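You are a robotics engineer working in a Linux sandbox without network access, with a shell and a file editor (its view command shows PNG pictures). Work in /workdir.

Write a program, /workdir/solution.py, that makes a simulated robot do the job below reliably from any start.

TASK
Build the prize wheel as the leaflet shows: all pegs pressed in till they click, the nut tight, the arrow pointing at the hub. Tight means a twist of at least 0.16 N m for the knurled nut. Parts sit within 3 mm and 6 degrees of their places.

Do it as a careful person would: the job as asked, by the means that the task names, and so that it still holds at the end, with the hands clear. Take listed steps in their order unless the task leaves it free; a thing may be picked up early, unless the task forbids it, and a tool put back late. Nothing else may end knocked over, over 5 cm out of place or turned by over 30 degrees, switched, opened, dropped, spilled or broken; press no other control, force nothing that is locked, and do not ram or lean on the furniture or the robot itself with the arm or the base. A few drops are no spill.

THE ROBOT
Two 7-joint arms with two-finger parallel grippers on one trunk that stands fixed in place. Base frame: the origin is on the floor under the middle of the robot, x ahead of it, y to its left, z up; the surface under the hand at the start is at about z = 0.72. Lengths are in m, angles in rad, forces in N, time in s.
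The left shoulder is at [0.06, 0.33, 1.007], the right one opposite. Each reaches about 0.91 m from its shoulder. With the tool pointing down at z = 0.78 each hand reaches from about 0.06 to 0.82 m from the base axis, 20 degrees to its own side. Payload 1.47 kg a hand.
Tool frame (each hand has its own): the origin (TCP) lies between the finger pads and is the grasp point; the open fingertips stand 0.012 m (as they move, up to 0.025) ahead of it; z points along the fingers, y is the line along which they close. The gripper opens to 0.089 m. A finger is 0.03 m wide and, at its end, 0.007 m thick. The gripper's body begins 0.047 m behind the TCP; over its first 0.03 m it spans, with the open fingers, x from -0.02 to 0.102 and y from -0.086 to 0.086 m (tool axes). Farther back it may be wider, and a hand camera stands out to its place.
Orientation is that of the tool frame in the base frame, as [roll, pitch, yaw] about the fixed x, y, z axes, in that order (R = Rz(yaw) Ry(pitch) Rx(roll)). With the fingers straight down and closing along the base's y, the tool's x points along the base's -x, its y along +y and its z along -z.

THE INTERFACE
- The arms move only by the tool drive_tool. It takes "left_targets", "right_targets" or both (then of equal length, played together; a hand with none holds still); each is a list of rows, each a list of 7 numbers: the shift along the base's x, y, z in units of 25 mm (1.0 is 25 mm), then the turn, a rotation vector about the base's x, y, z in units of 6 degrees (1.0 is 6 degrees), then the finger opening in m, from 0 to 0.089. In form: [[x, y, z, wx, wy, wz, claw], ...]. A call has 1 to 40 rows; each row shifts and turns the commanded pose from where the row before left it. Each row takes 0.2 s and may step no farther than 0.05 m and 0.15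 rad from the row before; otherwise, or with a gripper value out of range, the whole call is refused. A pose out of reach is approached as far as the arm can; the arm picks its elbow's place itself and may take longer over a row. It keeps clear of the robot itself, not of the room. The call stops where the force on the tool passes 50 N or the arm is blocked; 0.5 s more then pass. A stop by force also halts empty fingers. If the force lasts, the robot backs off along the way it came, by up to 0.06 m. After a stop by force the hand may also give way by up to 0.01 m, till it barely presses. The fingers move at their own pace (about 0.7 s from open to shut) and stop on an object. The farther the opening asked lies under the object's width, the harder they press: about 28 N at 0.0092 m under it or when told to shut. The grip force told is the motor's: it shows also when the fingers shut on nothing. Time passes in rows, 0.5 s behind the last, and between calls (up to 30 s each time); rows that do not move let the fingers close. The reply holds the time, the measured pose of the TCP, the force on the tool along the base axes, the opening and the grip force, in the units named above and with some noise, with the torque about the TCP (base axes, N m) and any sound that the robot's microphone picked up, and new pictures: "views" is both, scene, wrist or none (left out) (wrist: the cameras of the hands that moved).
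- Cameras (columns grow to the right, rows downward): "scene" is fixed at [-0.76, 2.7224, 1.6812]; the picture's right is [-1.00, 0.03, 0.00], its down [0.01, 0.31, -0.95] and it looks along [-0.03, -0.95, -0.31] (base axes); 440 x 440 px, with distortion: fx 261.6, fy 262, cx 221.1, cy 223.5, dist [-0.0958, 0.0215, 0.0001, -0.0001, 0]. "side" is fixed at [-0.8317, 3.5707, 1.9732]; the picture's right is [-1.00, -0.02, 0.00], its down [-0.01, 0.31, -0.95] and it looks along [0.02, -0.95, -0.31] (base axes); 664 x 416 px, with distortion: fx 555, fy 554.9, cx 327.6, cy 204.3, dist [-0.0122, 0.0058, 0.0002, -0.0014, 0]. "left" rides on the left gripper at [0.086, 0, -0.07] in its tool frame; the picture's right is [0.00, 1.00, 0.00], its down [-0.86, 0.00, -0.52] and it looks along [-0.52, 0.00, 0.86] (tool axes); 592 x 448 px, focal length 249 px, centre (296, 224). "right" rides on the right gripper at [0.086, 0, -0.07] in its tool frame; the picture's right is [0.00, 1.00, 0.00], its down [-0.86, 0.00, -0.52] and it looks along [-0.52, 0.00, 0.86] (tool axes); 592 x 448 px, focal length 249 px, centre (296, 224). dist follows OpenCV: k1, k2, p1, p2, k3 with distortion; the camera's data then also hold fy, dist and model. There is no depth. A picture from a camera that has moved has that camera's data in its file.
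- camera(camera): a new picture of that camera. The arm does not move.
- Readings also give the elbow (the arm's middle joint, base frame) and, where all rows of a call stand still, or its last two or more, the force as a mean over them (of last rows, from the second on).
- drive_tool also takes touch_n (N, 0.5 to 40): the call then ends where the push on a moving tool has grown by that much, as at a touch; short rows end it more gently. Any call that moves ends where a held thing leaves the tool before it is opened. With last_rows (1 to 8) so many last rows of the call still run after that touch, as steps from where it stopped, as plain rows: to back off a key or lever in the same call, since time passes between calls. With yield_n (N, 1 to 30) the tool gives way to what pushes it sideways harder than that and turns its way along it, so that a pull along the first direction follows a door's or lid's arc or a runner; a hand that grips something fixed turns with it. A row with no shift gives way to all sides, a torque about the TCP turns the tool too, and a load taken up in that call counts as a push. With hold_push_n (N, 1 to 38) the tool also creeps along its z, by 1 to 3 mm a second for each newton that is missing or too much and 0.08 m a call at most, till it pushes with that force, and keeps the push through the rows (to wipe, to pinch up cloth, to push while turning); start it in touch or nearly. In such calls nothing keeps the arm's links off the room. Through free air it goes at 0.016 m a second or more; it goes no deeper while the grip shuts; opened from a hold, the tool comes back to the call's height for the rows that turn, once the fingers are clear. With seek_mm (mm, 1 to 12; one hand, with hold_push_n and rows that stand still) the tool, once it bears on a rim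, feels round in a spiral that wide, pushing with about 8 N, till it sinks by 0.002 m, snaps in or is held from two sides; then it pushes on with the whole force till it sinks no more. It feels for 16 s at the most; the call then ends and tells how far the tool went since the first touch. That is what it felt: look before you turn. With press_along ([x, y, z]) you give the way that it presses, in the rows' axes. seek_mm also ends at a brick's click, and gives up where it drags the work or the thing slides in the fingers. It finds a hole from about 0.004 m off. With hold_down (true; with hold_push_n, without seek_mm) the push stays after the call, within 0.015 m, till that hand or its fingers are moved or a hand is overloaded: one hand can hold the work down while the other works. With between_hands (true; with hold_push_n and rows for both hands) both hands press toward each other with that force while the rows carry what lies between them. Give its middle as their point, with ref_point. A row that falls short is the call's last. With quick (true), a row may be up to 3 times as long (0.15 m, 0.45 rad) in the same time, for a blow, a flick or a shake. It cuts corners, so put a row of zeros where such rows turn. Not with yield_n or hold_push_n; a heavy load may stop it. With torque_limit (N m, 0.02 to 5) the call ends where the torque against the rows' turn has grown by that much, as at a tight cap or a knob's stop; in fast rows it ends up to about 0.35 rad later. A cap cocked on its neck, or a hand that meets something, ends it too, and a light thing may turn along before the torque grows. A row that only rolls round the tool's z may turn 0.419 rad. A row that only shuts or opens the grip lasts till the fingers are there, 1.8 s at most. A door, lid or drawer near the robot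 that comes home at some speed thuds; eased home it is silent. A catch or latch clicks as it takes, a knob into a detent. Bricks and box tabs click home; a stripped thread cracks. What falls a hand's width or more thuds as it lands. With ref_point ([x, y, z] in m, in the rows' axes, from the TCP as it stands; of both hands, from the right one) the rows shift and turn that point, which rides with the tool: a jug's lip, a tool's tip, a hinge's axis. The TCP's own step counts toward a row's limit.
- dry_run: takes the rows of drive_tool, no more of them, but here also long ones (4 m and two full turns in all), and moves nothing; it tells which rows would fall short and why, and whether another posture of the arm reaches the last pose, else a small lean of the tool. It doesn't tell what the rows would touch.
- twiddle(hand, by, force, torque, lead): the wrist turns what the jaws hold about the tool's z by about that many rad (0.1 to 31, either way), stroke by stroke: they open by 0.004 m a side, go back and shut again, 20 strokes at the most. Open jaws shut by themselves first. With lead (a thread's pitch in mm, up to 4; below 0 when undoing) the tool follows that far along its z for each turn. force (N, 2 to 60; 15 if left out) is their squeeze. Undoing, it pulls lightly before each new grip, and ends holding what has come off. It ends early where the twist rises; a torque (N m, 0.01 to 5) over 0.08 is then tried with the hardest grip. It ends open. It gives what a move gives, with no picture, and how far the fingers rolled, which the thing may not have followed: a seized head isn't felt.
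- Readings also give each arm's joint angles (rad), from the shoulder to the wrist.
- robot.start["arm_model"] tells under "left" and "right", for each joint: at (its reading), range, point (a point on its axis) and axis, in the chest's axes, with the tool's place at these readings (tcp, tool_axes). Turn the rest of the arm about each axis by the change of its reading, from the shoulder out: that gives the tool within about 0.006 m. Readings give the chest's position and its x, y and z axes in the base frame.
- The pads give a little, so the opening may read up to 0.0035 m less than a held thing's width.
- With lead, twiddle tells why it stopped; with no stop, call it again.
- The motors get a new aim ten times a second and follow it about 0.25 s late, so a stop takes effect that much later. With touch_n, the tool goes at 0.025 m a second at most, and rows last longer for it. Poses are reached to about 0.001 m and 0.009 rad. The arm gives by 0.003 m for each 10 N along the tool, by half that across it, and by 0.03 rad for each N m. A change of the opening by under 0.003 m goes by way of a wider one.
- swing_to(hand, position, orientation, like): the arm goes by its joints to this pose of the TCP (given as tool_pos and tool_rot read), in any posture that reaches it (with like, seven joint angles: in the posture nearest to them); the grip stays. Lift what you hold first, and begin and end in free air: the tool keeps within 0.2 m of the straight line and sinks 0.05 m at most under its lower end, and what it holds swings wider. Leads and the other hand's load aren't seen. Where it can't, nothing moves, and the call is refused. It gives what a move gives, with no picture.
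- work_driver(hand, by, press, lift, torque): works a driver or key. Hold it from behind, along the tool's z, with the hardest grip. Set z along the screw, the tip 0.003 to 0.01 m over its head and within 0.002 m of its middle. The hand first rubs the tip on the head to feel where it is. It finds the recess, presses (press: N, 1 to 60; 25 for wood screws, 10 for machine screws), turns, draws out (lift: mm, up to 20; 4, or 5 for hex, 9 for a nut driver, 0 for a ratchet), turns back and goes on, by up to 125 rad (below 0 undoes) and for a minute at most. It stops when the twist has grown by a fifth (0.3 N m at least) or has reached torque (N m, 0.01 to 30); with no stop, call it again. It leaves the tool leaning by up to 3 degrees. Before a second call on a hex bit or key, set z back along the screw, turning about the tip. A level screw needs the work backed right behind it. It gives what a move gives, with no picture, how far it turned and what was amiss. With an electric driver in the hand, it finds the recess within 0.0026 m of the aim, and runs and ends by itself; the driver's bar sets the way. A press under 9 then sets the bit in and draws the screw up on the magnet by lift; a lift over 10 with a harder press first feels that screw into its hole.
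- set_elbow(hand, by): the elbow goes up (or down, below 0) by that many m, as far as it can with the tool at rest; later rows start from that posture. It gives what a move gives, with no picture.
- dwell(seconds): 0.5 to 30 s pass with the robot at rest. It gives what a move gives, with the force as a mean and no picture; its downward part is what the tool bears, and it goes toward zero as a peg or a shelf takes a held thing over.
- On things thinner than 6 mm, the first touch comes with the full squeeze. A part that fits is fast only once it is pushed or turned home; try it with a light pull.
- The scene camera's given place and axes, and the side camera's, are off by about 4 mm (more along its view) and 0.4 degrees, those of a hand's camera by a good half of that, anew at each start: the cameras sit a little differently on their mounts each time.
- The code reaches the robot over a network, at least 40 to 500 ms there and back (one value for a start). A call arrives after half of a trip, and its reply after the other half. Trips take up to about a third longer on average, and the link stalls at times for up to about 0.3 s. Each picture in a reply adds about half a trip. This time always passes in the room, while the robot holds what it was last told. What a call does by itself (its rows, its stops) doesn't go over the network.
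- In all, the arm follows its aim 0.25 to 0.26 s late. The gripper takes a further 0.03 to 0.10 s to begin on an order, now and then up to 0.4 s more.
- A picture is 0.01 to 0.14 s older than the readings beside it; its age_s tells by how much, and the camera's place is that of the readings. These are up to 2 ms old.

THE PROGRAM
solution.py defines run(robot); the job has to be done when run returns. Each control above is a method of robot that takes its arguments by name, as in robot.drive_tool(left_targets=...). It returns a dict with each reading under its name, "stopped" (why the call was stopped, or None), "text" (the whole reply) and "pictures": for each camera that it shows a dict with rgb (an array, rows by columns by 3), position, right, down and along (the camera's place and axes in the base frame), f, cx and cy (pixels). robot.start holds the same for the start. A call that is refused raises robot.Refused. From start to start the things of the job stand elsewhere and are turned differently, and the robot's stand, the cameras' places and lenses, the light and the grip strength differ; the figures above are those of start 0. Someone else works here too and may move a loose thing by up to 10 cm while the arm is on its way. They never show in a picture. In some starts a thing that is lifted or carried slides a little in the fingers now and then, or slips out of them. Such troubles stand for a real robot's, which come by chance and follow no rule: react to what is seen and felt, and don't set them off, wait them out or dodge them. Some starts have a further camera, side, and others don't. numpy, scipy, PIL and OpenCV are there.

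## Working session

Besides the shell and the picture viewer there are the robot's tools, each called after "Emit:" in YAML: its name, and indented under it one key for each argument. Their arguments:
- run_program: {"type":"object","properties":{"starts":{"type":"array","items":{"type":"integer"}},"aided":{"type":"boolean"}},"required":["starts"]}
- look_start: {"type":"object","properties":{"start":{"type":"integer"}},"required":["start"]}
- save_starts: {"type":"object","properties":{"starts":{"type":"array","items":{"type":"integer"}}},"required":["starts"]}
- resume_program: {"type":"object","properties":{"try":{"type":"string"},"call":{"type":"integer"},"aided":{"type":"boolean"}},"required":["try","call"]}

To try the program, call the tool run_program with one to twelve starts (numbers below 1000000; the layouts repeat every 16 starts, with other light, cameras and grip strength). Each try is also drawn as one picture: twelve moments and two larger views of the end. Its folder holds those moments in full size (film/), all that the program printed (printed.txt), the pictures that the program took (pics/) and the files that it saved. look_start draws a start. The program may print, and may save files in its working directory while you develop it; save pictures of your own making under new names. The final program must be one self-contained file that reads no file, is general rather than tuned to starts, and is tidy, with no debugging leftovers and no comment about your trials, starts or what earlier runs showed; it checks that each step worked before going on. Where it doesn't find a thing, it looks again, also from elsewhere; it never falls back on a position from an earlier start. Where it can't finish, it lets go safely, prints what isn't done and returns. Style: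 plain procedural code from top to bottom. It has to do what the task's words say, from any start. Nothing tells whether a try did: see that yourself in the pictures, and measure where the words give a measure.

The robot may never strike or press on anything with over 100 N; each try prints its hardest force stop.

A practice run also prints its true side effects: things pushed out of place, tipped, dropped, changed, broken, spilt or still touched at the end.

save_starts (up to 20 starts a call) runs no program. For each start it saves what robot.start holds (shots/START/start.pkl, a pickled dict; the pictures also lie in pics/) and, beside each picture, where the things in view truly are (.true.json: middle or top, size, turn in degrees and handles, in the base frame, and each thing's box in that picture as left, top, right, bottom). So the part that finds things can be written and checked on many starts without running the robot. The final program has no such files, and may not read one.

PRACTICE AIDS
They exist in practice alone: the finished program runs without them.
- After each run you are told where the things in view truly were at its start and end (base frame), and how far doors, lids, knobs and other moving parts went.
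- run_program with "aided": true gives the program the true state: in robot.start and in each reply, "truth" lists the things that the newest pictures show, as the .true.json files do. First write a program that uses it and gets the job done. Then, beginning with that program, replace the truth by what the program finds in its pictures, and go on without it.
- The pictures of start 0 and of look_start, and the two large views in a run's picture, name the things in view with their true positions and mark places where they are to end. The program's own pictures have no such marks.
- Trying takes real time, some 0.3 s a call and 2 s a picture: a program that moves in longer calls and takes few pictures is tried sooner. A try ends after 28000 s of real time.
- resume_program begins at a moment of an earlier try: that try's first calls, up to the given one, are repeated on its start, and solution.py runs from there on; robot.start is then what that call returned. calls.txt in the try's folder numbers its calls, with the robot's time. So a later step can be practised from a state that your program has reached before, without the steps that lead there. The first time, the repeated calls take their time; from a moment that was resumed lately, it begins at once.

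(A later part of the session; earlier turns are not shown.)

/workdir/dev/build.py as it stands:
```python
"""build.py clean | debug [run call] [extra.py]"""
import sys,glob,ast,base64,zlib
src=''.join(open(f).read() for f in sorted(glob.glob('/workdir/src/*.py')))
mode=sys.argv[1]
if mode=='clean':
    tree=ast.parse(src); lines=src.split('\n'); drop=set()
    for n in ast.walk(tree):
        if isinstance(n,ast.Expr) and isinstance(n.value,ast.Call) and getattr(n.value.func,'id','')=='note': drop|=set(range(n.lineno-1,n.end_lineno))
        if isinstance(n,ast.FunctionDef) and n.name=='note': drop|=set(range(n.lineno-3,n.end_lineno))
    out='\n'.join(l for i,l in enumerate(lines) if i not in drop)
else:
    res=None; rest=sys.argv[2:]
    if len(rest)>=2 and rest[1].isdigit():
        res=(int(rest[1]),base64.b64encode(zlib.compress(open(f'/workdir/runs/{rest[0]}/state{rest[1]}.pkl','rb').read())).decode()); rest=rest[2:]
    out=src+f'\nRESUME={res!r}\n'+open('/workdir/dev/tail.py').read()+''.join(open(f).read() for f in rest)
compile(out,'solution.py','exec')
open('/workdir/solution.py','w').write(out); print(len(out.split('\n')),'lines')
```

```bash
cd /workdir && python dev/build.py clean && python dev/lint.py && awk 'length>120' solution.py | wc -l && grep -n "note\|truth\|open(" solution.py; sed -n 196,378p solution.py; cp solution.py /tmp/solution_022.py
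```

```text
1944 lines
undefined set()
unused set()
0


# ---------------------------------------------------------------- fitting shapes to pictures

FIXED = 1e-6
ON_ITS_FACE = (0.01, 0.01, FIXED, FIXED, FIXED, 0.3)
ANY_WAY = (0.01, 0.01, 0.01, 0.3, 0.3, 0.3)
MOUNT_PLAY = np.array([0.003] * 3 + [0.006] * 3)


def nudged(pose, step, pivot):
    """The pose shifted by step[:3] and turned about the pivot by step[3:]."""
    spin = turn(step[3:])
    return frame(pivot + step[:3] + spin @ (pose[:3, 3] - pivot), spin @ pose[:3, :3])


def camera_of(view):
    error = job["mount"][view["hand"]]
    return view["pose"] @ frame(error[:3], turn(error[3:]))


def project(view, camera, points):
    local = (points - camera[:3, 3]) @ camera[:3, :3]
    return local[..., :2] / local[..., 2:].clip(1e-3) * view["f"] + view["centre"], local


def sample(image, pixels):
    """The image's values at these pixels, zero outside it."""
    flat = np.asarray(pixels, np.float32).reshape(-1, 2)
    table = np.zeros((len(flat) // 4096 + 1, min(len(flat) + 1, 4096), 2), np.float32)
    table.reshape(-1, 2)[:len(flat)] = flat
    values = cv2.remap(image, table, None, cv2.INTER_LINEAR).reshape(-1, *image.shape[2:])
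    return values[:len(flat)].reshape(np.shape(pixels)[:-1] + image.shape[2:])


def make_view(picture, hand, tool, gap):
    """A picture with its camera, placed by the tool's reading, and the part of it that the gripper leaves free."""
    left, _, right = np.linalg.svd(np.c_[picture["right"], picture["down"], picture["along"]])
    lens = job["lens"].setdefault(hand, inverse(tool) @ frame(picture["position"], left @ right))
    view = dict(hand=hand, tool=tool, gap=gap, pose=tool @ lens, f=picture["f"],
                centre=np.array([picture["cx"], picture["cy"]]) - 0.5,
                image=cv2.GaussianBlur(np.asarray(picture["rgb"], np.float32), (0, 0), 0.6))
    blocked = np.ones(view["image"].shape[:2], np.uint8)
    blocked[4:-45, 4:-4] = 0
    view["inside"] = 1 - blocked.astype(np.float32)
    for body in finger_solids(gap):
        pixels = project(view, camera_of(view), carry(tool, body["corners"]))[0]
        cv2.fillConvexPoly(blocked, cv2.convexHull(pixels.round().astype(np.int32)), 1)
    view["free"] = 1 - cv2.dilate(blocked, np.ones((9, 9), np.uint8)).astype(np.float32)
    return view


def hidden(points, eye, solids):
    """Which points these bodies hide from the eye, all in the bodies' frame."""
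    covered, rays = np.zeros(len(points), bool), eye - points
    spans = length(rays)
    for body in solids:
        offsets = body["middle"] - points
        near = (offsets ** 2).sum(1) - ((offsets * rays).sum(1) / spans) ** 2 < body["radius"] ** 2
        if near.any():
            normals = body["planes"][:, :3]
            start, rate = points[near] @ normals.T + body["planes"][:, 3] + 0.0002, rays[near] @ normals.T
            cross = -start / np.where(np.abs(rate) < 1e-12, 1e-12, rate)
            covered[near] |= np.where(rate < 0, cross, 0).max(1).clip(0) < np.where(rate >= 0, cross, 1).min(1)
    return covered


def in_sight(item, points, view, camera, scene):
    """Which of the item's points neither the gripper nor another thing hides."""
    pixels, local = project(view, camera, points)
    seen = sample(view["free"], pixels) > 0.99
    if item is job.get("held"):
        between = np.abs(carry(inverse(view["tool"]), points)[:, 1]) < view["gap"] / 2 - 0.0008
        seen |= between & (sample(view["inside"], pixels) > 0.99)
    seen &= local[:, 2] > 0.02
    middle, eye = middle_of(item), camera[:3, 3]
    ray = (eye - middle) / length(eye - middle)
    for other in scene:
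        offset = middle_of(other) - middle
        span = other["shape"]["radius"] + item["shape"]["radius"]
        if other is not item and seen.any() and offset @ offset - max(offset @ ray, 0) ** 2 < span ** 2:
            back = inverse(other["pose"])
            seen[seen] = ~hidden(carry(back, points[seen]), carry(back, eye), other["shape"]["solids"])
    return seen


def edge_line(view, camera, points, runs):
    """Short pieces of edge as this view should show them: points, pixels, normals and lengths in pixels."""
    pixels, local = project(view, camera, points)
    along = project(view, camera, points + runs)[0] - pixels
    spans = length(along) + 1e-9
    return dict(points=points, pixels=pixels, local=local, normals=along[:, ::-1] * (1, -1) / spans[:, None],
                weights=np.minimum(spans, 3) / 3)


def outline(item, view, camera, scene):
    """Those of the item's edges that this view should show."""
    model, pose = item["shape"], item["pose"]
    eye = carry(inverse(pose), camera[:3, 3])
    rays = eye - model["points"]
    one, other = (rays * model["one"]).sum(1) > 0, (rays * model["other"]).sum(1) > 0
    index = np.flatnonzero((one != other) | (one & model["sharp"]))
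    index = index[~hidden(model["points"][index], eye, model["solids"])]
    index = index[in_sight(item, carry(pose, model["points"][index]), view, camera, scene)]
    return edge_line(view, camera, carry(pose, model["points"][index]), model["runs"][index] @ pose[:3, :3].T)


def finger_outline(view, camera):
    """The straight edges of the wide-open fingers. They show how the camera sits."""
    ends = carry(view["tool"], np.vstack([FINGER_EDGES, FINGER_EDGES * (1, -1, 1)]) / 1000)
    runs = (ends[:, 1] - ends[:, 0]) / 12
    points = np.vstack([ends[:, 0] + (i + 0.5) * runs for i in range(12)])
    return edge_line(view, camera, points, np.tile(runs, (12, 1)))


def nearest_edges(view, line, reach):
    """How far along each normal the picture has its edge, and how clear that edge is, from 0 to 1."""
    steps = np.arange(-reach - 1.5, reach + 1.6, 0.5)
    profile = sample(view["image"], line["pixels"][:, None] + steps[:, None] * line["normals"][:, None])
    contrast, steps = length(profile[:, 4:] - profile[:, :-4]), steps[2:-2]
    peak = (contrast[:, 1:-1] >= contrast[:, :-2]) & (contrast[:, 1:-1] >= contrast[:, 2:])
    best = (np.sqrt(contrast[:, 1:-1]) * peak * np.exp(-0.5 * (steps[1:-1] / (0.7 * reach)) ** 2)).argmax(1)
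    row = np.arange(len(best))
    a, b, c = contrast[row, best], contrast[row, best + 1], contrast[row, best + 2]
    between = (0.25 * (a - c) / np.minimum(a - 2 * b + c, -1e-6)).clip(-0.5, 0.5)
    return steps[best + 1] + between, peak[row, best] * b ** 2 / (b ** 2 + 144)


def fit(items, slacks, views, reaches, scene, calibrate=(), axes=np.eye(3)):
    """Moves the items, within their slack along these axes, and the named hands' cameras onto the pictures' edges."""
    size = 6 * (len(items) + len(calibrate))
    prior, both = np.zeros((size, size)), np.kron(np.eye(2), axes)
    for k, slack in enumerate(slacks):
        prior[6 * k:6 * k + 6, 6 * k:6 * k + 6] = both @ np.diag(np.array(slack) ** -2) @ both.T
    for k in range(len(items), size // 6):
        prior[6 * k:6 * k + 6, 6 * k:6 * k + 6] = np.diag(MOUNT_PLAY ** -2)
    total = np.concatenate([np.zeros(6 * len(items))] + [job["mount"][hand] for hand in calibrate])
    for reach in reaches:
        slopes, misses, weights = [np.zeros((0, size))], [[]], [[]]
        for view in views:
            camera = camera_of(view)
            lines = [outline(item, view, camera, scene) for item in items]
            lines += [finger_outline(view, camera)] if view["hand"] in calibrate else []
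            for k, line in enumerate(lines):
                if not len(line["points"]):
                    continue
                miss, clear = nearest_edges(view, line, reach)
                local, normals = line["local"], line["normals"]
                pull = np.c_[normals, -(normals * local[:, :2]).sum(1) / local[:, 2]] * view["f"] / local[:, 2:]
                world, slope = pull @ camera[:3, :3].T, np.zeros((len(miss), size))
                if k < len(items):
                    slope[:, 6 * k:6 * k + 6] = np.c_[world, np.cross(line["points"] - middle_of(items[k]), world)]
                if view["hand"] in calibrate:
                    at = 6 * (len(items) + calibrate.index(view["hand"]))
                    slope[:, at:at + 6] = -np.c_[pull, np.cross(local, pull)]
                slopes.append(slope)
                misses.append(miss)
                weights.append(line["weights"] * clear)
        slopes, misses, weights = np.vstack(slopes), np.concatenate(misses), np.concatenate(weights)
        step = np.zeros(size)
        for _ in range(4):
            weighted = slopes.T * (weights / (1 + ((misses - slopes @ step) / (0.2 * reach)) ** 2))
            step = np.linalg.solve(weighted @ slopes + prior, weighted @ misses - prior @ total)
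        total += step
        for k, item in enumerate(items):
            item["pose"] = nudged(item["pose"], step[6 * k:6 * k + 6], middle_of(item))
        for k, hand in enumerate(calibrate, len(items)):
            job["mount"][hand] = total[6 * k:6 * k + 6].copy()


def edge_match(item, views, scene):
    """The share of the item's expected edges that the pictures show, and how much edge is in sight."""
    found = expected = 0.0
    for view in views:
        line = outline(item, view, camera_of(view), scene)
        if len(line["points"]):
            miss, clear = nearest_edges(view, line, 2)
            found += (line["weights"] * clear * np.exp(-0.5 * (miss / 0.7) ** 2)).sum()
            expected += line["weights"].sum()
    return found / max(expected, 1e-9), expected


# ---------------------------------------------------------------- finding the parts
```

Emit:
run_program:
  starts: [144,145,146,147,148,149,150,151]

```text
start 144: the program ran to its end; ended at 1221 s after 826 calls; force stops 0; side effects: none; picture: runs/022_start144/film.png
truly, at the start (base frame, m): brass bush middle [0.717, 0.23, 0.738], turned -161.0 degrees; numbered wheel middle [0.514, 0.363, 0.748], turned -132.0 degrees; pointer post middle [0.49, -0.19, 0.769], turned -90.0 degrees; arrow pointer middle [0.672, -0.307, 0.736], turned -117.0 degrees; wheel peg middle [0.416, -0.011, 0.738], turned -13.0 degrees; wheel peg middle [0.53, -0.065, 0.75], turned -90.0 degrees; wheel peg middle [0.605, -0.062, 0.75], turned -141.0 degrees; wheel peg middle [0.665, -0.069, 0.75], turned 2.0 degrees; wheel peg middle [0.412, -0.144, 0.738], turned 75.0 degrees; wheel peg middle [0.547, -0.086, 0.739], turned -58.0 degrees; wheel peg middle [0.565, -0.152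, 0.75], turned -157.0 degrees; wheel peg middle [0.677, -0.098, 0.75], turned 105.0 degrees; knurled nut middle [0.623, -0.181, 0.739], turned -8.0 degrees; prize wheel base middle [0.588, 0.09, 0.771], turned -90.0 degrees; brown job board middle [0.61, 0.09, 0.732], turned -90.0 degrees
truly, at the end (base frame, m): numbered wheel middle [0.563, 0.089, 0.78], turned -90.0 degrees; pointer post middle [0.685, 0.089, 0.789], turned -90.0 degrees; arrow pointer middle [0.658, 0.089, 0.821], turned -91.0 degrees; brown mailer front wall middle [0.555, 0.525, 0.521], turned to 0.0 degrees (shut 90.0, open 0.0); brown mailer left front ear middle [0.556, 0.646, 0.521], turned to -0.0 degrees (shut 90.0, open 0.0)
truly, parts that move: brown mailer right front ear turns from 90 (shut) to 0 (open) degrees: -0 at the start, -0 to -0 on the way, -0 at the end; brown mailer front wall turns from 90 (shut) to 0 (open) degrees: 0 at the start, 0 to 0 on the way, 0 at the end; brown mailer left front ear turns from 90 (shut) to 0 (open) degrees: -0 at the start, -0 to -0 on the way, -0 at the end; brown mailer left outer wall turns from 90 (shut) to 0 (open) degrees: -0 at the start, -0 to -0 on the way, -0 at the end
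bush fitted
wheel fitted
nut fitted
peg fitted
peg fitted
peg fitted
peg fitted
peg fitted
peg fitted
peg fitted
peg fitted
Setback: the post won't go home
post fitted
Setback: the fingers are empty
Setback: the arrow isn't where it was
arrow fitted
The prize wheel is built.

start 145: the program ran to its end; ended at 575 s after 401 calls; force stops 0; side effects: none; picture: runs/022_start145/film.png
truly, at the start (base frame, m): brass bush middle [0.756, 0.228, 0.738], turned 21.0 degrees; numbered wheel middle [0.55, 0.275, 0.748], turned -90.0 degrees; pointer post middle [0.49, -0.24, 0.769], turned -90.0 degrees; arrow pointer middle [0.671, -0.225, 0.739], turned 124.0 degrees; wheel peg middle [0.442, -0.09, 0.75], turned -76.0 degrees; wheel peg middle [0.53, -0.115, 0.75], turned -90.0 degrees; wheel peg middle [0.603, -0.094, 0.75], turned 70.0 degrees; wheel peg middle [0.685, -0.106, 0.75], turned 39.0 degrees; wheel peg middle [0.479, -0.144, 0.75], turned -90.0 degrees; wheel peg middle [0.581, -0.197, 0.75], turned 75.0 degrees; wheel peg middle [0.606, -0.159, 0.75], turned 144.0 degrees; wheel peg middle [0.64, -0.17, 0.75], turned -90.0 degrees; knurled nut middle [0.534, -0.255, 0.739], turned -147.0 degrees; prize wheel base middle [0.587, 0.04, 0.771], turned -90.0 degrees; brown job board middle [0.61, 0.04, 0.732], turned -90.0 degrees
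truly, at the end (base frame, m): numbered wheel middle [0.564, 0.04, 0.78], turned -90.0 degrees; pointer post middle [0.686, 0.04, 0.789], turned -90.0 degrees; arrow pointer middle [0.659, 0.04, 0.821], turned -90.0 degrees; wheel peg middle [0.618, 0.094, 0.784], turned -77.0 degrees; wheel peg middle [0.64, 0.04, 0.784], turned -86.0 degrees; wheel peg middle [0.489, 0.04, 0.784], turned 71.0 degrees; wheel peg middle [0.564, -0.036, 0.784], turned 45.0 degrees; wheel peg middle [0.564, 0.116, 0.784], turned -83.0 degrees; wheel peg middle [0.618, -0.014, 0.784], turned 75.0 degrees; wheel peg middle [0.511, 0.093, 0.784], turned 137.0 degrees; wheel peg middle [0.511, -0.014, 0.784], turned -81.0 degrees; knurled nut middle [0.564, 0.04, 0.805], turned -141.0 degrees
bush fitted
wheel fitted
nut fitted
peg fitted
peg fitted
peg fitted
peg fitted
peg fitted
peg fitted
peg fitted
peg fitted
post fitted
arrow fitted
The prize wheel is built.

start 146: the program ran to its end; ended at 779 s after 501 calls; force stops 0; side effects: none; picture: runs/022_start146/film.png
truly, at the start (base frame, m): brass bush middle [0.683, 0.373, 0.738], turned -33.0 degrees; numbered wheel middle [0.513, 0.349, 0.748], turned -77.0 degrees; pointer post middle [0.49, -0.19, 0.769], turned -90.0 degrees; arrow pointer middle [0.666, -0.284, 0.743], turned -166.0 degrees; wheel peg middle [0.473, -0.05, 0.75], turned 134.0 degrees; wheel peg middle [0.547, -0.089, 0.75], turned -64.0 degrees; wheel peg middle [0.585, -0.065, 0.75], turned -90.0 degrees; wheel peg middle [0.629, -0.084, 0.75], turned 47.0 degrees; wheel peg middle [0.463, -0.133, 0.75], turned 6.0 degrees; wheel peg middle [0.508, -0.126, 0.75], turned -85.0 degrees; wheel peg middle [0.585, -0.12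, 0.75], turned -90.0 degrees; wheel peg middle [0.693, -0.136, 0.75], turned 81.0 degrees; knurled nut middle [0.555, -0.173, 0.739], turned 155.0 degrees; prize wheel base middle [0.588, 0.09, 0.771], turned -90.0 degrees; brown job board middle [0.61, 0.09, 0.732], turned -90.0 degrees
truly, at the end (base frame, m): brass bush middle [0.564, 0.09, 0.758], turned -23.0 degrees; numbered wheel middle [0.564, 0.09, 0.78], turned -90.0 degrees; pointer post middle [0.686, 0.09, 0.789], turned -90.0 degrees; arrow pointer middle [0.66, 0.09, 0.821], turned -90.0 degrees; wheel peg middle [0.564, 0.014, 0.784], turned 141.0 degrees; wheel peg middle [0.488, 0.091, 0.783], turned -60.0 degrees; wheel peg middle [0.64, 0.09, 0.784], turned -90.0 degrees; wheel peg middle [0.618, 0.036, 0.784], turned 41.0 degrees; wheel peg middle [0.618, 0.144, 0.784], turned 6.0 degrees; wheel peg middle [0.565, 0.166, 0.784], turned -74.0 degrees; wheel peg middle [0.51, 0.037, 0.784], turned -83.0 degrees; wheel peg middle [0.511, 0.144, 0.784], turned 83.0 degrees; knurled nut middle [0.565, 0.09, 0.805], turned 157.0 degrees; brown mailer front wall middle [0.555, 0.525, 0.521], turned to 0.0 degrees (shut 90.0, open 0.0); brown mailer left front ear middle [0.556, 0.646, 0.521], turned to -0.0 degrees (shut 90.0, open 0.0)
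truly, parts that move: brown mailer front wall turns from 90 (shut) to 0 (open) degrees: 0 at the start, 0 to 0 on the way, 0 at the end; brown mailer left front ear turns from 90 (shut) to 0 (open) degrees: -0 at the start, -0 to -0 on the way, -0 at the end
bush fitted
wheel fitted
nut fitted
peg fitted
peg fitted
peg fitted
peg fitted
peg fitted
peg fitted
peg fitted
peg fitted
post fitted
arrow fitted
Setback: the post isn't in its seat
post fitted
The prize wheel is built.

start 147: the program ran to its end; ended at 678 s after 486 calls; force stops 0; side effects: none; picture: runs/022_start147/film.png
truly, at the start (base frame, m): brass bush middle [0.675, 0.286, 0.738], turned 89.0 degrees; numbered wheel middle [0.525, 0.275, 0.748], turned 170.0 degrees; pointer post middle [0.49, -0.24, 0.769], turned -90.0 degrees; arrow pointer middle [0.719, -0.115, 0.739], turned -16.0 degrees; wheel peg middle [0.416, -0.082, 0.738], turned 36.0 degrees; wheel peg middle [0.517, -0.084, 0.75], turned 106.0 degrees; wheel peg middle [0.572, -0.085, 0.75], turned 154.0 degrees; wheel peg middle [0.623, -0.098, 0.75], turned -179.0 degrees; wheel peg middle [0.43, -0.17, 0.738], turned -111.0 degrees; wheel peg middle [0.53, -0.17, 0.75], turned -90.0 degrees; wheel peg middle [0.555, -0.143, 0.75], turned 9.0 degrees; wheel peg middle [0.67, -0.135, 0.75], turned 65.0 degrees; knurled nut middle [0.53, -0.243, 0.739], turned -166.0 degrees; prize wheel base middle [0.588, 0.04, 0.771], turned -90.0 degrees; brown job board middle [0.61, 0.04, 0.732], turned -90.0 degrees
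truly, at the end (base frame, m): brass bush middle [0.565, 0.039, 0.758], turned 102.0 degrees; numbered wheel middle [0.565, 0.04, 0.78], turned -91.0 degrees; pointer post middle [0.687, 0.04, 0.789], turned -90.0 degrees; arrow pointer middle [0.66, 0.04, 0.821], turned -90.0 degrees; wheel peg middle [0.51, -0.013, 0.783], turned 23.0 degrees; wheel peg middle [0.563, -0.036, 0.784], turned 103.0 degrees; wheel peg middle [0.64, 0.038, 0.784], turned 146.0 degrees; wheel peg middle [0.617, -0.015, 0.784], turned 168.0 degrees; wheel peg middle [0.62, 0.092, 0.784], turned -116.0 degrees; wheel peg middle [0.489, 0.041, 0.784], turned -95.0 degrees; wheel peg middle [0.566, 0.116, 0.783], turned 4.0 degrees; wheel peg middle [0.513, 0.094, 0.784], turned 61.0 degrees; knurled nut middle [0.565, 0.04, 0.805], turned -165.0 degrees; mouth organ middle [0.56, -0.53, 0.541], turned -84.0 degrees; patience card pack middle [0.655, -0.535, 0.54], turned -100.0 degrees
Setback: the bush isn't where it was
bush fitted
wheel fitted
nut fitted
peg fitted
peg fitted
peg fitted
peg fitted
peg fitted
peg fitted
peg fitted
peg fitted
post fitted
arrow fitted
The prize wheel is built.

start 148: the program ran to its end; ended at 694 s after 507 calls; force stops 0; side effects: none; picture: runs/022_start148/film.png
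truly, at the start (base frame, m): brass bush middle [0.653, 0.283, 0.738], turned 140.0 degrees; numbered wheel middle [0.492, 0.409, 0.748], turned 33.0 degrees; pointer post middle [0.49, -0.14, 0.769], turned -90.0 degrees; arrow pointer middle [0.7, -0.216, 0.739], turned -22.0 degrees; wheel peg middle [0.427, -0.019, 0.738], turned 95.0 degrees; wheel peg middle [0.54, -0.028, 0.75], turned -123.0 degrees; wheel peg middle [0.61, 0.005, 0.75], turned 88.0 degrees; wheel peg middle [0.699, 0.004, 0.75], turned 159.0 degrees; wheel peg middle [0.428, -0.065, 0.732], turned -20.0 degrees; wheel peg middle [0.509, -0.047, 0.75], turned -73.0 degrees; wheel peg middle [0.566, -0.099, 0.75], turned -146.0 degrees; wheel peg middle [0.65, -0.109, 0.75], turned -149.0 degrees; knurled nut middle [0.586, -0.174, 0.739], turned -47.0 degrees; prize wheel base middle [0.588, 0.14, 0.771], turned -90.0 degrees; brown job board middle [0.61, 0.14, 0.732], turned -90.0 degrees
truly, at the end (base frame, m): numbered wheel middle [0.564, 0.139, 0.78], turned -91.0 degrees; pointer post middle [0.686, 0.14, 0.789], turned -90.0 degrees; arrow pointer middle [0.66, 0.14, 0.82], turned -90.0 degrees; wheel peg middle [0.618, 0.192, 0.784], turned 104.0 degrees; wheel peg middle [0.64, 0.138, 0.784], turned -113.0 degrees; wheel peg middle [0.563, 0.064, 0.784], turned 90.0 degrees; wheel peg middle [0.488, 0.141, 0.784], turned 174.0 degrees; wheel peg middle [0.511, 0.194, 0.784], turned -14.0 degrees; wheel peg middle [0.565, 0.215, 0.784], turned -61.0 degrees; wheel peg middle [0.617, 0.085, 0.783], turned -142.0 degrees; wheel peg middle [0.51, 0.087, 0.784], turned -141.0 degrees; knurled nut middle [0.564, 0.14, 0.805], turned -41.0 degrees; brown mailer front wall middle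 [0.555, 0.575, 0.521], turned to 0.0 degrees (shut 90.0, open 0.0); mouth organ middle [0.56, -0.43, 0.541], turned -84.0 degrees; brown mailer right front ear middle [0.556, 0.453, 0.521], turned to -0.0 degrees (shut 90.0, open 0.0)
truly, parts that move: brown mailer right front ear turns from 90 (shut) to 0 (open) degrees: -0 at the start, -0 to -0 on the way, -0 at the end; brown mailer right inner wall turns from 90 (shut) to 0 (open) degrees: 0 at the start, 0 to 0 on the way, 0 at the end; brown mailer right outer wall turns from 90 (shut) to 0 (open) degrees: -0 at the start, -0 to -0 on the way, -0 at the end; brown mailer front wall turns from 90 (shut) to 0 (open) degrees: 0 at the start, 0 to 0 on the way, 0 at the end
bush fitted
wheel fitted
nut fitted
peg fitted
peg fitted
peg fitted
peg fitted
peg fitted
peg fitted
peg fitted
peg fitted
post fitted
arrow fitted
The prize wheel is built.

start 149: the program ran to its end; ended at 787 s after 500 calls; force stops 0; side effects: none; picture: runs/022_start149/film.png
truly, at the start (base frame, m): brass bush middle [0.694, 0.275, 0.738], turned 93.0 degrees; numbered wheel middle [0.498, 0.404, 0.748], turned -167.0 degrees; pointer post middle [0.49, -0.14, 0.769], turned -90.0 degrees; arrow pointer middle [0.656, -0.215, 0.739], turned 33.0 degrees; wheel peg middle [0.415, 0.038, 0.738], turned -165.0 degrees; wheel peg middle [0.548, -0.028, 0.75], turned 87.0 degrees; wheel peg middle [0.585, -0.015, 0.75], turned -90.0 degrees; wheel peg middle [0.688, -0.038, 0.75], turned 38.0 degrees; wheel peg middle [0.421, -0.081, 0.726], turned -88.0 degrees; wheel peg middle [0.549, -0.09, 0.75], turned -126.0 degrees; wheel peg middle [0.598, -0.082, 0.75], turned -68.0 degrees; wheel peg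 middle [0.628, -0.1, 0.75], turned -75.0 degrees; knurled nut middle [0.57, -0.14, 0.739], turned -90.0 degrees; prize wheel base middle [0.588, 0.14, 0.771], turned -90.0 degrees; brown job board middle [0.61, 0.14, 0.732], turned -90.0 degrees
truly, at the end (base frame, m): numbered wheel middle [0.564, 0.14, 0.78], turned -91.0 degrees; pointer post middle [0.687, 0.139, 0.789], turned -90.0 degrees; arrow pointer middle [0.66, 0.139, 0.82], turned -90.0 degrees; wheel peg middle [0.565, 0.216, 0.783], turned -174.0 degrees; wheel peg middle [0.617, 0.086, 0.785], turned 88.0 degrees; wheel peg middle [0.489, 0.141, 0.784], turned -98.0 degrees; wheel peg middle [0.512, 0.194, 0.784], turned 28.0 degrees; wheel peg middle [0.51, 0.087, 0.783], turned 168.0 degrees; wheel peg middle [0.64, 0.139, 0.784], turned -131.0 degrees; wheel peg middle [0.619, 0.193, 0.784], turned -74.0 degrees; wheel peg middle [0.563, 0.064, 0.784], turned -82.0 degrees; knurled nut middle [0.564, 0.14, 0.805], turned -86.0 degrees; brown mailer front wall middle [0.555, 0.575, 0.521], turned to 0.0 degrees (shut 90.0, open 0.0)
truly, parts that move: brown mailer front wall turns from 90 (shut) to 0 (open) degrees: 0 at the start, 0 to 0 on the way, 0 at the end
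bush fitted
wheel fitted
nut fitted
peg fitted
peg fitted
peg fitted
peg fitted
peg fitted
peg fitted
peg fitted
peg fitted
post fitted
arrow fitted
The prize wheel is built.

start 150: the program ran to its end; ended at 591 s after 459 calls; force stops 0; side effects: none; picture: runs/022_start150/film.png
truly, at the start (base frame, m): brass bush middle [0.676, 0.088, 0.738], turned 35.0 degrees; numbered wheel middle [0.55, 0.175, 0.748], turned -90.0 degrees; pointer post middle [0.49, -0.34, 0.769], turned -90.0 degrees; arrow pointer middle [0.61, -0.392, 0.739], turned -164.0 degrees; wheel peg middle [0.418, -0.229, 0.738], turned 114.0 degrees; wheel peg middle [0.555, -0.191, 0.75], turned -134.0 degrees; wheel peg middle [0.586, -0.185, 0.75], turned -5.0 degrees; wheel peg middle [0.669, -0.228, 0.75], turned 26.0 degrees; wheel peg middle [0.515, -0.285, 0.75], turned -123.0 degrees; wheel peg middle [0.542, -0.257, 0.75], turned 89.0 degrees; wheel peg middle [0.603, -0.29, 0.75], turned -2.0 degrees; wheel peg middle [0.658, -0.266, 0.75], turned 11.0 degrees; knurled nut middle [0.546, -0.337, 0.739], turned -48.0 degrees; prize wheel base middle [0.587, -0.06, 0.771], turned -90.0 degrees; brown job board middle [0.61, -0.06, 0.732], turned -90.0 degrees
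truly, at the end (base frame, m): brass bush middle [0.565, -0.061, 0.758], turned 38.0 degrees; numbered wheel middle [0.565, -0.061, 0.78], turned -90.0 degrees; pointer post middle [0.687, -0.061, 0.789], turned -90.0 degrees; arrow pointer middle [0.66, -0.061, 0.82], turned -90.0 degrees; wheel peg middle [0.489, -0.061, 0.784], turned 120.0 degrees; wheel peg middle [0.511, -0.007, 0.784], turned -140.0 degrees; wheel peg middle [0.512, -0.115, 0.784], turned 24.0 degrees; wheel peg middle [0.564, 0.015, 0.783], turned 15.0 degrees; wheel peg middle [0.641, -0.06, 0.784], turned -127.0 degrees; wheel peg middle [0.566, -0.136, 0.784], turned 81.0 degrees; wheel peg middle [0.619, -0.114, 0.784], turned 3.0 degrees; wheel peg middle [0.618, -0.006, 0.784], turned 6.0 degrees; knurled nut middle [0.565, -0.061, 0.805], turned -42.0 degrees; mouth organ middle [0.56, -0.63, 0.541], turned -84.0 degrees
truly, parts that move: brown mailer right front ear turns from 90 (shut) to 0 (open) degrees: -0 at the start, -0 to -0 on the way, -0 at the end
bush fitted
wheel fitted
nut fitted
peg fitted
peg fitted
peg fitted
peg fitted
peg fitted
peg fitted
peg fitted
peg fitted
post fitted
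Setback: the fingers are empty
arrow fitted
The prize wheel is built.

start 151: the program ran to its end; ended at 719 s after 473 calls; force stops 0; side effects: none; picture: runs/022_start151/film.png
truly, at the start (base frame, m): brass bush middle [0.432, -0.054, 0.733], turned 155.0 degrees; numbered wheel middle [0.519, 0.255, 0.748], turned -179.0 degrees; pointer post middle [0.49, -0.29, 0.769], turned -90.0 degrees; arrow pointer middle [0.618, -0.379, 0.739], turned 94.0 degrees; wheel peg middle [0.461, -0.197, 0.75], turned 103.0 degrees; wheel peg middle [0.53, -0.165, 0.75], turned -90.0 degrees; wheel peg middle [0.622, -0.131, 0.75], turned -5.0 degrees; wheel peg middle [0.654, -0.136, 0.75], turned 50.0 degrees; wheel peg middle [0.444, -0.255, 0.75], turned -176.0 degrees; wheel peg middle [0.5, -0.226, 0.75], turned 84.0 degrees; wheel peg middle [0.585, -0.22, 0.75], turned -90.0 degrees; wheel peg middle [0.667, -0.217, 0.75], turned -134.0 degrees; knurled nut middle [0.594, -0.279, 0.739], turned -33.0 degrees; prize wheel base middle [0.587, -0.01, 0.771], turned -90.0 degrees; brown job board middle [0.61, -0.01, 0.732], turned -90.0 degrees
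truly, at the end (base frame, m): brass bush middle [0.565, -0.01, 0.758], turned 160.0 degrees; numbered wheel middle [0.565, -0.01, 0.78], turned -91.0 degrees; pointer post middle [0.687, -0.01, 0.789], turned 0.0 degrees; arrow pointer middle [0.66, -0.01, 0.82], turned -90.0 degrees; wheel peg middle [0.512, 0.044, 0.783], turned 100.0 degrees; wheel peg middle [0.641, -0.011, 0.783], turned -116.0 degrees; wheel peg middle [0.511, -0.063, 0.784], turned -10.0 degrees; wheel peg middle [0.564, -0.086, 0.784], turned 56.0 degrees; wheel peg middle [0.49, -0.01, 0.784], turned -171.0 degrees; wheel peg middle [0.618, -0.065, 0.784], turned 95.0 degrees; wheel peg middle [0.619, 0.042, 0.784], turned -102.0 degrees; wheel peg middle [0.566, 0.065, 0.784], turned -130.0 degrees; knurled nut middle [0.565, -0.01, 0.805], turned -28.0 degrees
truly, parts that move: brown mailer front wall turns from 90 (shut) to 0 (open) degrees: 0 at the start, 0 to 0 on the way, 0 at the end
bush fitted
wheel fitted
nut fitted
peg fitted
peg fitted
peg fitted
peg fitted
peg fitted
peg fitted
peg fitted
peg fitted
post fitted
Setback: the fingers are empty
arrow fitted
The prize wheel is built.
```

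View /workdir/runs/022_start144/film.png

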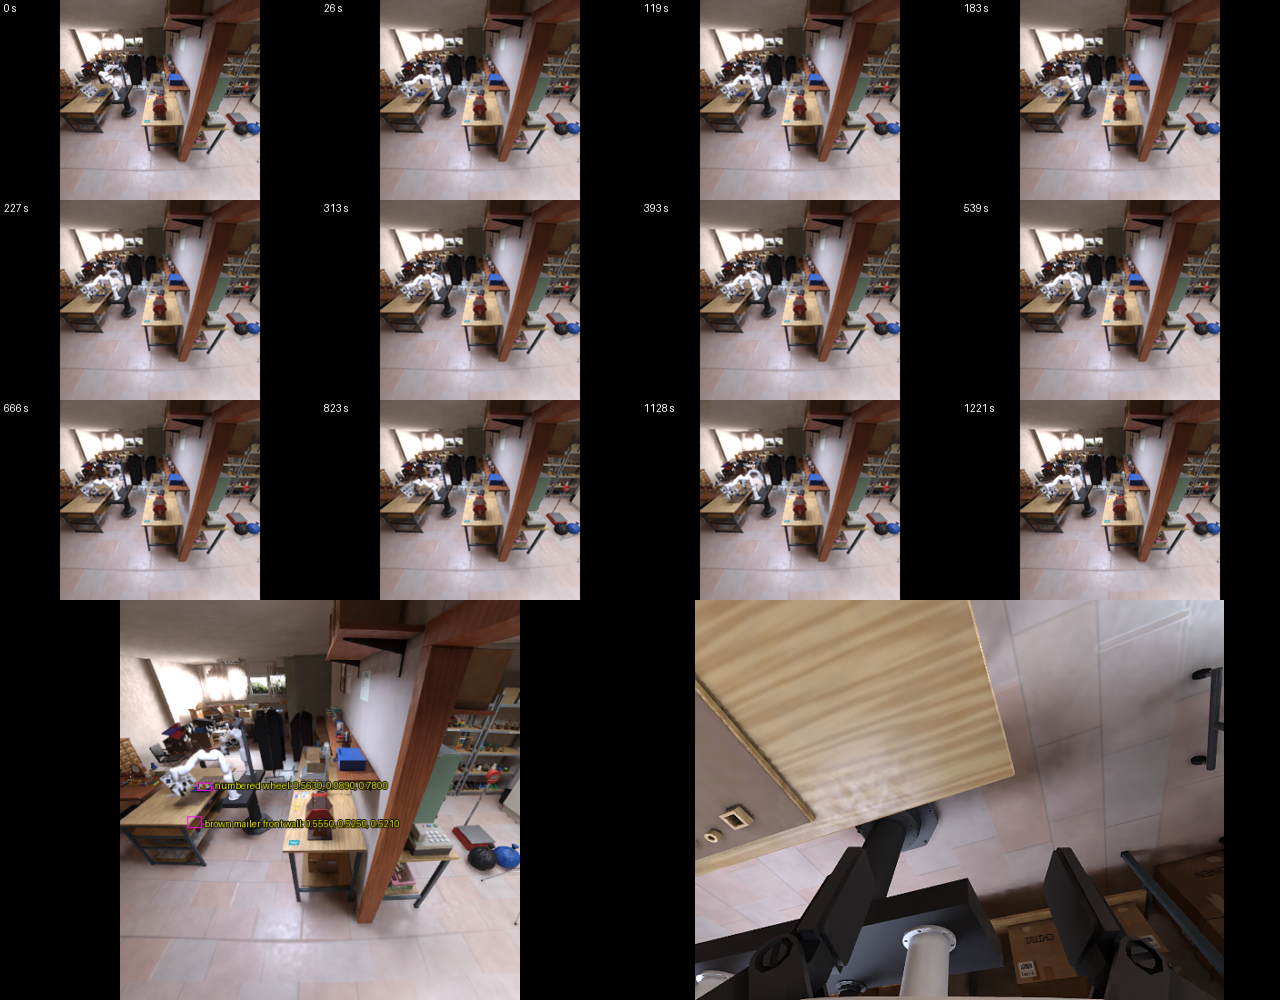

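```bash
cd /workdir && cat dev/last.py && dev/py last.py /tmp/last.png 022_start144 022_start145 022_start146 022_start147 022_start148 022_start149 022_start150 022_start151; ls runs/022_start144; wc -l runs/022_start144/calls.txt; tail -5 runs/022_start144/calls.txt | cut -c1-300
```

```text
import sys,glob,cv2,numpy as np,os
out=[]
for run in sys.argv[2:]:
    fs=sorted(glob.glob(f'/workdir/runs/{run}/pics/*.png'),key=lambda f:int(os.path.basename(f).split('_')[0]))
    im=cv2.imread(fs[-2])[0:340,110:480]
    cv2.putText(im,run,(4,16),0,0.55,(255,255,255),2)
    out.append(im)
while len(out)%4: out.append(out[0]*0)
cv2.imwrite(sys.argv[1],np.vstack([np.hstack(out[i:i+4]) for i in range(0,len(out),4)]))
calls.txt
film
film.png
pics
printed.txt
solution.py
826 runs/022_start144/calls.txt
822 1214.0 s drive_tool
823 1214.2 s camera
824 1216.8 s drive_tool
825 1217.1 s camera
826 1221.1 s drive_tool
```

View /tmp/last.png

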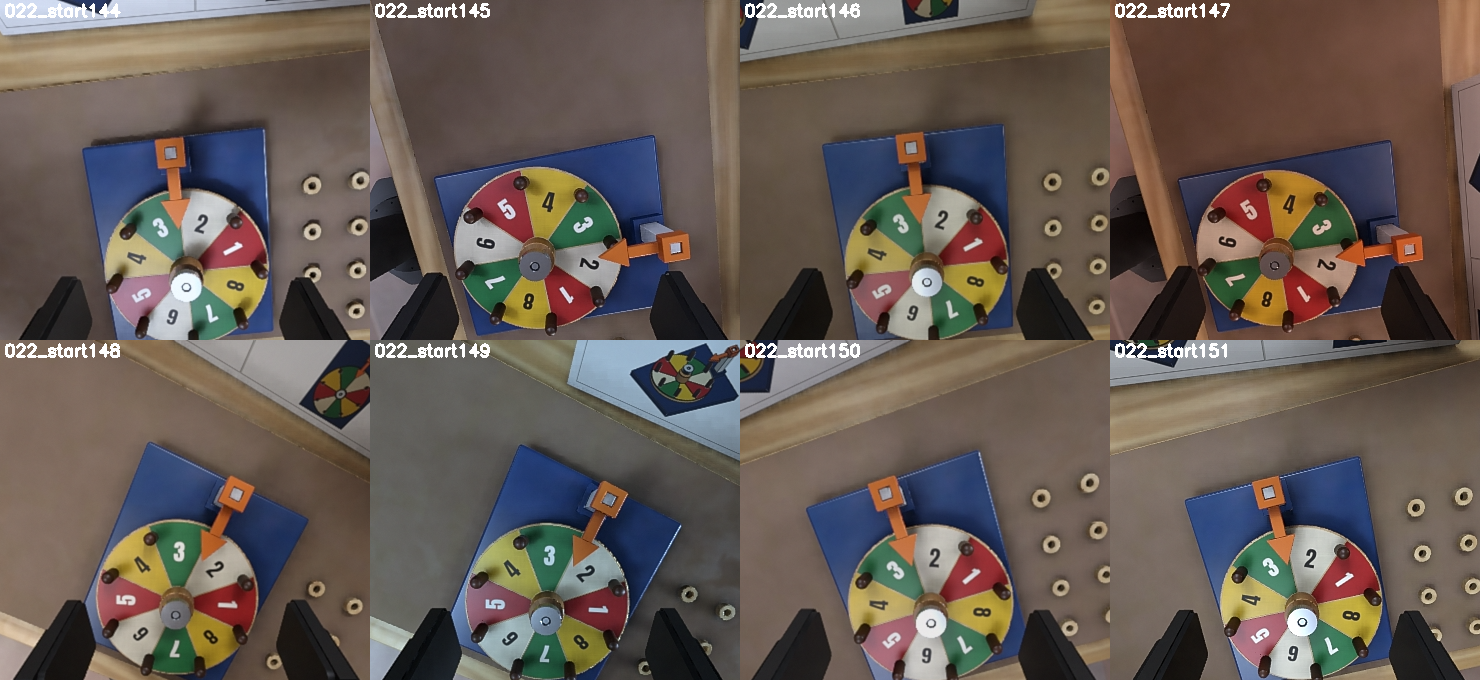

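```bash
cd /workdir && cat runs/022_start144/printed.txt | head -30; grep -n camera runs/022_start144/calls.txt | awk '{printf "%s:%s ", $1,$2}' | sed 's/[0-9]*:\([0-9]*\):/\1@/g' | fold -w 200; echo; ls runs/022_start144/pics | grep png | wc -l;  ls runs/022_start144/pics | grep png | sed -n '60,130p' | tr '\n' ' '
```

```text
bush fitted
wheel fitted
nut fitted
peg fitted
peg fitted
peg fitted
peg fitted
peg fitted
peg fitted
peg fitted
peg fitted
Setback: the post won't go home
post fitted
Setback: the fingers are empty
Setback: the arrow isn't where it was
arrow fitted
The prize wheel is built.
6@13.2 8@16.1 10@19.6 12@22.5 15@28.9 17@31.9 19@34.7 21@37.5 23@69.6 25@72.5 27@75.4 29@78.3 32@113.5 34@116.3 36@119.1 38@121.9 41@158.1 47@167.6 58@184.3 60@188.4 66@197.7 84@220.4 87@226.7 93@236.
0 146@338.7 148@342.3 155@352.4 173@372.7 179@381.8 195@403.4 201@414.3 213@425.7 241@456.0 247@467.6 270@492.4 276@502.5 308@538.9 315@550.0 337@574.3 345@586.5 351@592.3 361@602.0 381@630.4 393@651.
3 395@654.1 397@656.9 399@659.8 401@666.4 408@677.4 416@692.0 422@704.2 440@721.1 444@726.6 450@735.9 467@754.1 473@765.4 491@783.2 507@799.2 524@816.3 526@818.6 554@846.8 577@870.7 579@872.6 591@885.
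6 604@900.4 620@917.9 645@952.4 647@955.2 649@958.0 651@960.8 653@964.2 659@974.4 671@985.8 687@1004.0 691@1012.0 697@1020.5 699@1023.3 701@1026.2 703@1029.0 705@1037.6 716@1054.2 718@1057.7 720@1060.
5 722@1063.3 724@1068.4 730@1076.5 741@1097.9 744@1105.1 746@1107.9 748@1110.7 750@1114.3 752@1120.1 762@1135.3 764@1138.1 766@1140.8 768@1143.7 770@1147.7 776@1157.5 800@1181.3 802@1184.3 804@1187.2 
806@1190.1 808@1192.9 810@1195.9 819@1208.6 821@1211.4 823@1214.2 825@1217.1 
112
513_left.png 532_left.png 548_left.png 565_left.png 567_left.png 596_left.png 620_left.png 622_left.png 634_left.png 647_left.png 664_left.png 689_left.png 691_left.png 693_left.png 695_left.png 698_left.png 704_left.png 716_left.png 732_left.png 736_right.png 743_right.png 745_right.png 747_right.png 749_right.png 751_right.png 762_right.png 764_right.png 766_right.png 768_right.png 770_right.png 777_right.png 788_left.png 791_right.png 793_right.png 795_right.png 797_right.png 799_right.png 810_right.png 812_right.png 814_right.png 816_right.png 818_right.png 824_right.png 848_right.png 850_right.png 852_right.png 855_right.png 857_right.png 859_right.png 868_right.png 870_right.png 872_right.png 874_right.png 
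```

```bash
cd /workdir && python - <<'E'
import cv2,numpy as np,glob
names=['513','532','548','565','567','596','620','622','634','647','664','716']
out=[]
for n in names:
    f=glob.glob(f'runs/022_start144/pics/{n}_*.png')[0]
    im=cv2.imread(f)[130:400,170:430]; im=cv2.resize(im,None,fx=1.4,fy=1.4); cv2.putText(im,n,(4,16),0,0.55,(255,255,255),2); out.append(im)
cv2.imwrite('/tmp/a.png',np.vstack([np.hstack(out[i:i+4]) for i in range(0,12,4)]))
E
sed -n 473,645p runs/022_start144/calls.txt | awk '{printf "%s ", substr($4,1,1)}'; echo; grep -h "plunge\|=====" runs/01[57]_*/log.txt runs/02[01]_*/log.txt | awk '/=====/{if(k=="post"&&s)print s; k=$2; s=""} /plunge/{s=s" "$3}' | head -40
```

```text
c d d d d d d d d d d d d d d d d d c d d d d d d d d d d d d d d d c d d d d d d d d d d d d d d d d c d c d d d d d d d d d d d d d d d d d d d d d d d d d d d c d d d d d d d d d d d d d d d d d d d d d d c d c d d d d d d d d d d d c d d d d d d d d d d d d c d d d d d d d d d d d d d d d c d d d d d d d d d d d d d d d d d d d d d d d d c 
 2.3 2.3
 6.3
 1.9 1.8
 6.9
 6.0
 2.2 2.0
 5.2
 1.8 2.2
 2.2 2.4
 6.7
 1.6 2.3
 2.5 2.5
 5.7
 5.1
 6.0
 5.4 6.1 6.5 -0.4 5.8 -0.1
 6.2
 2.5 6.1
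 7.0
 1.1 1.4
 1.7 1.6
 2.7 2.6
 6.7
```

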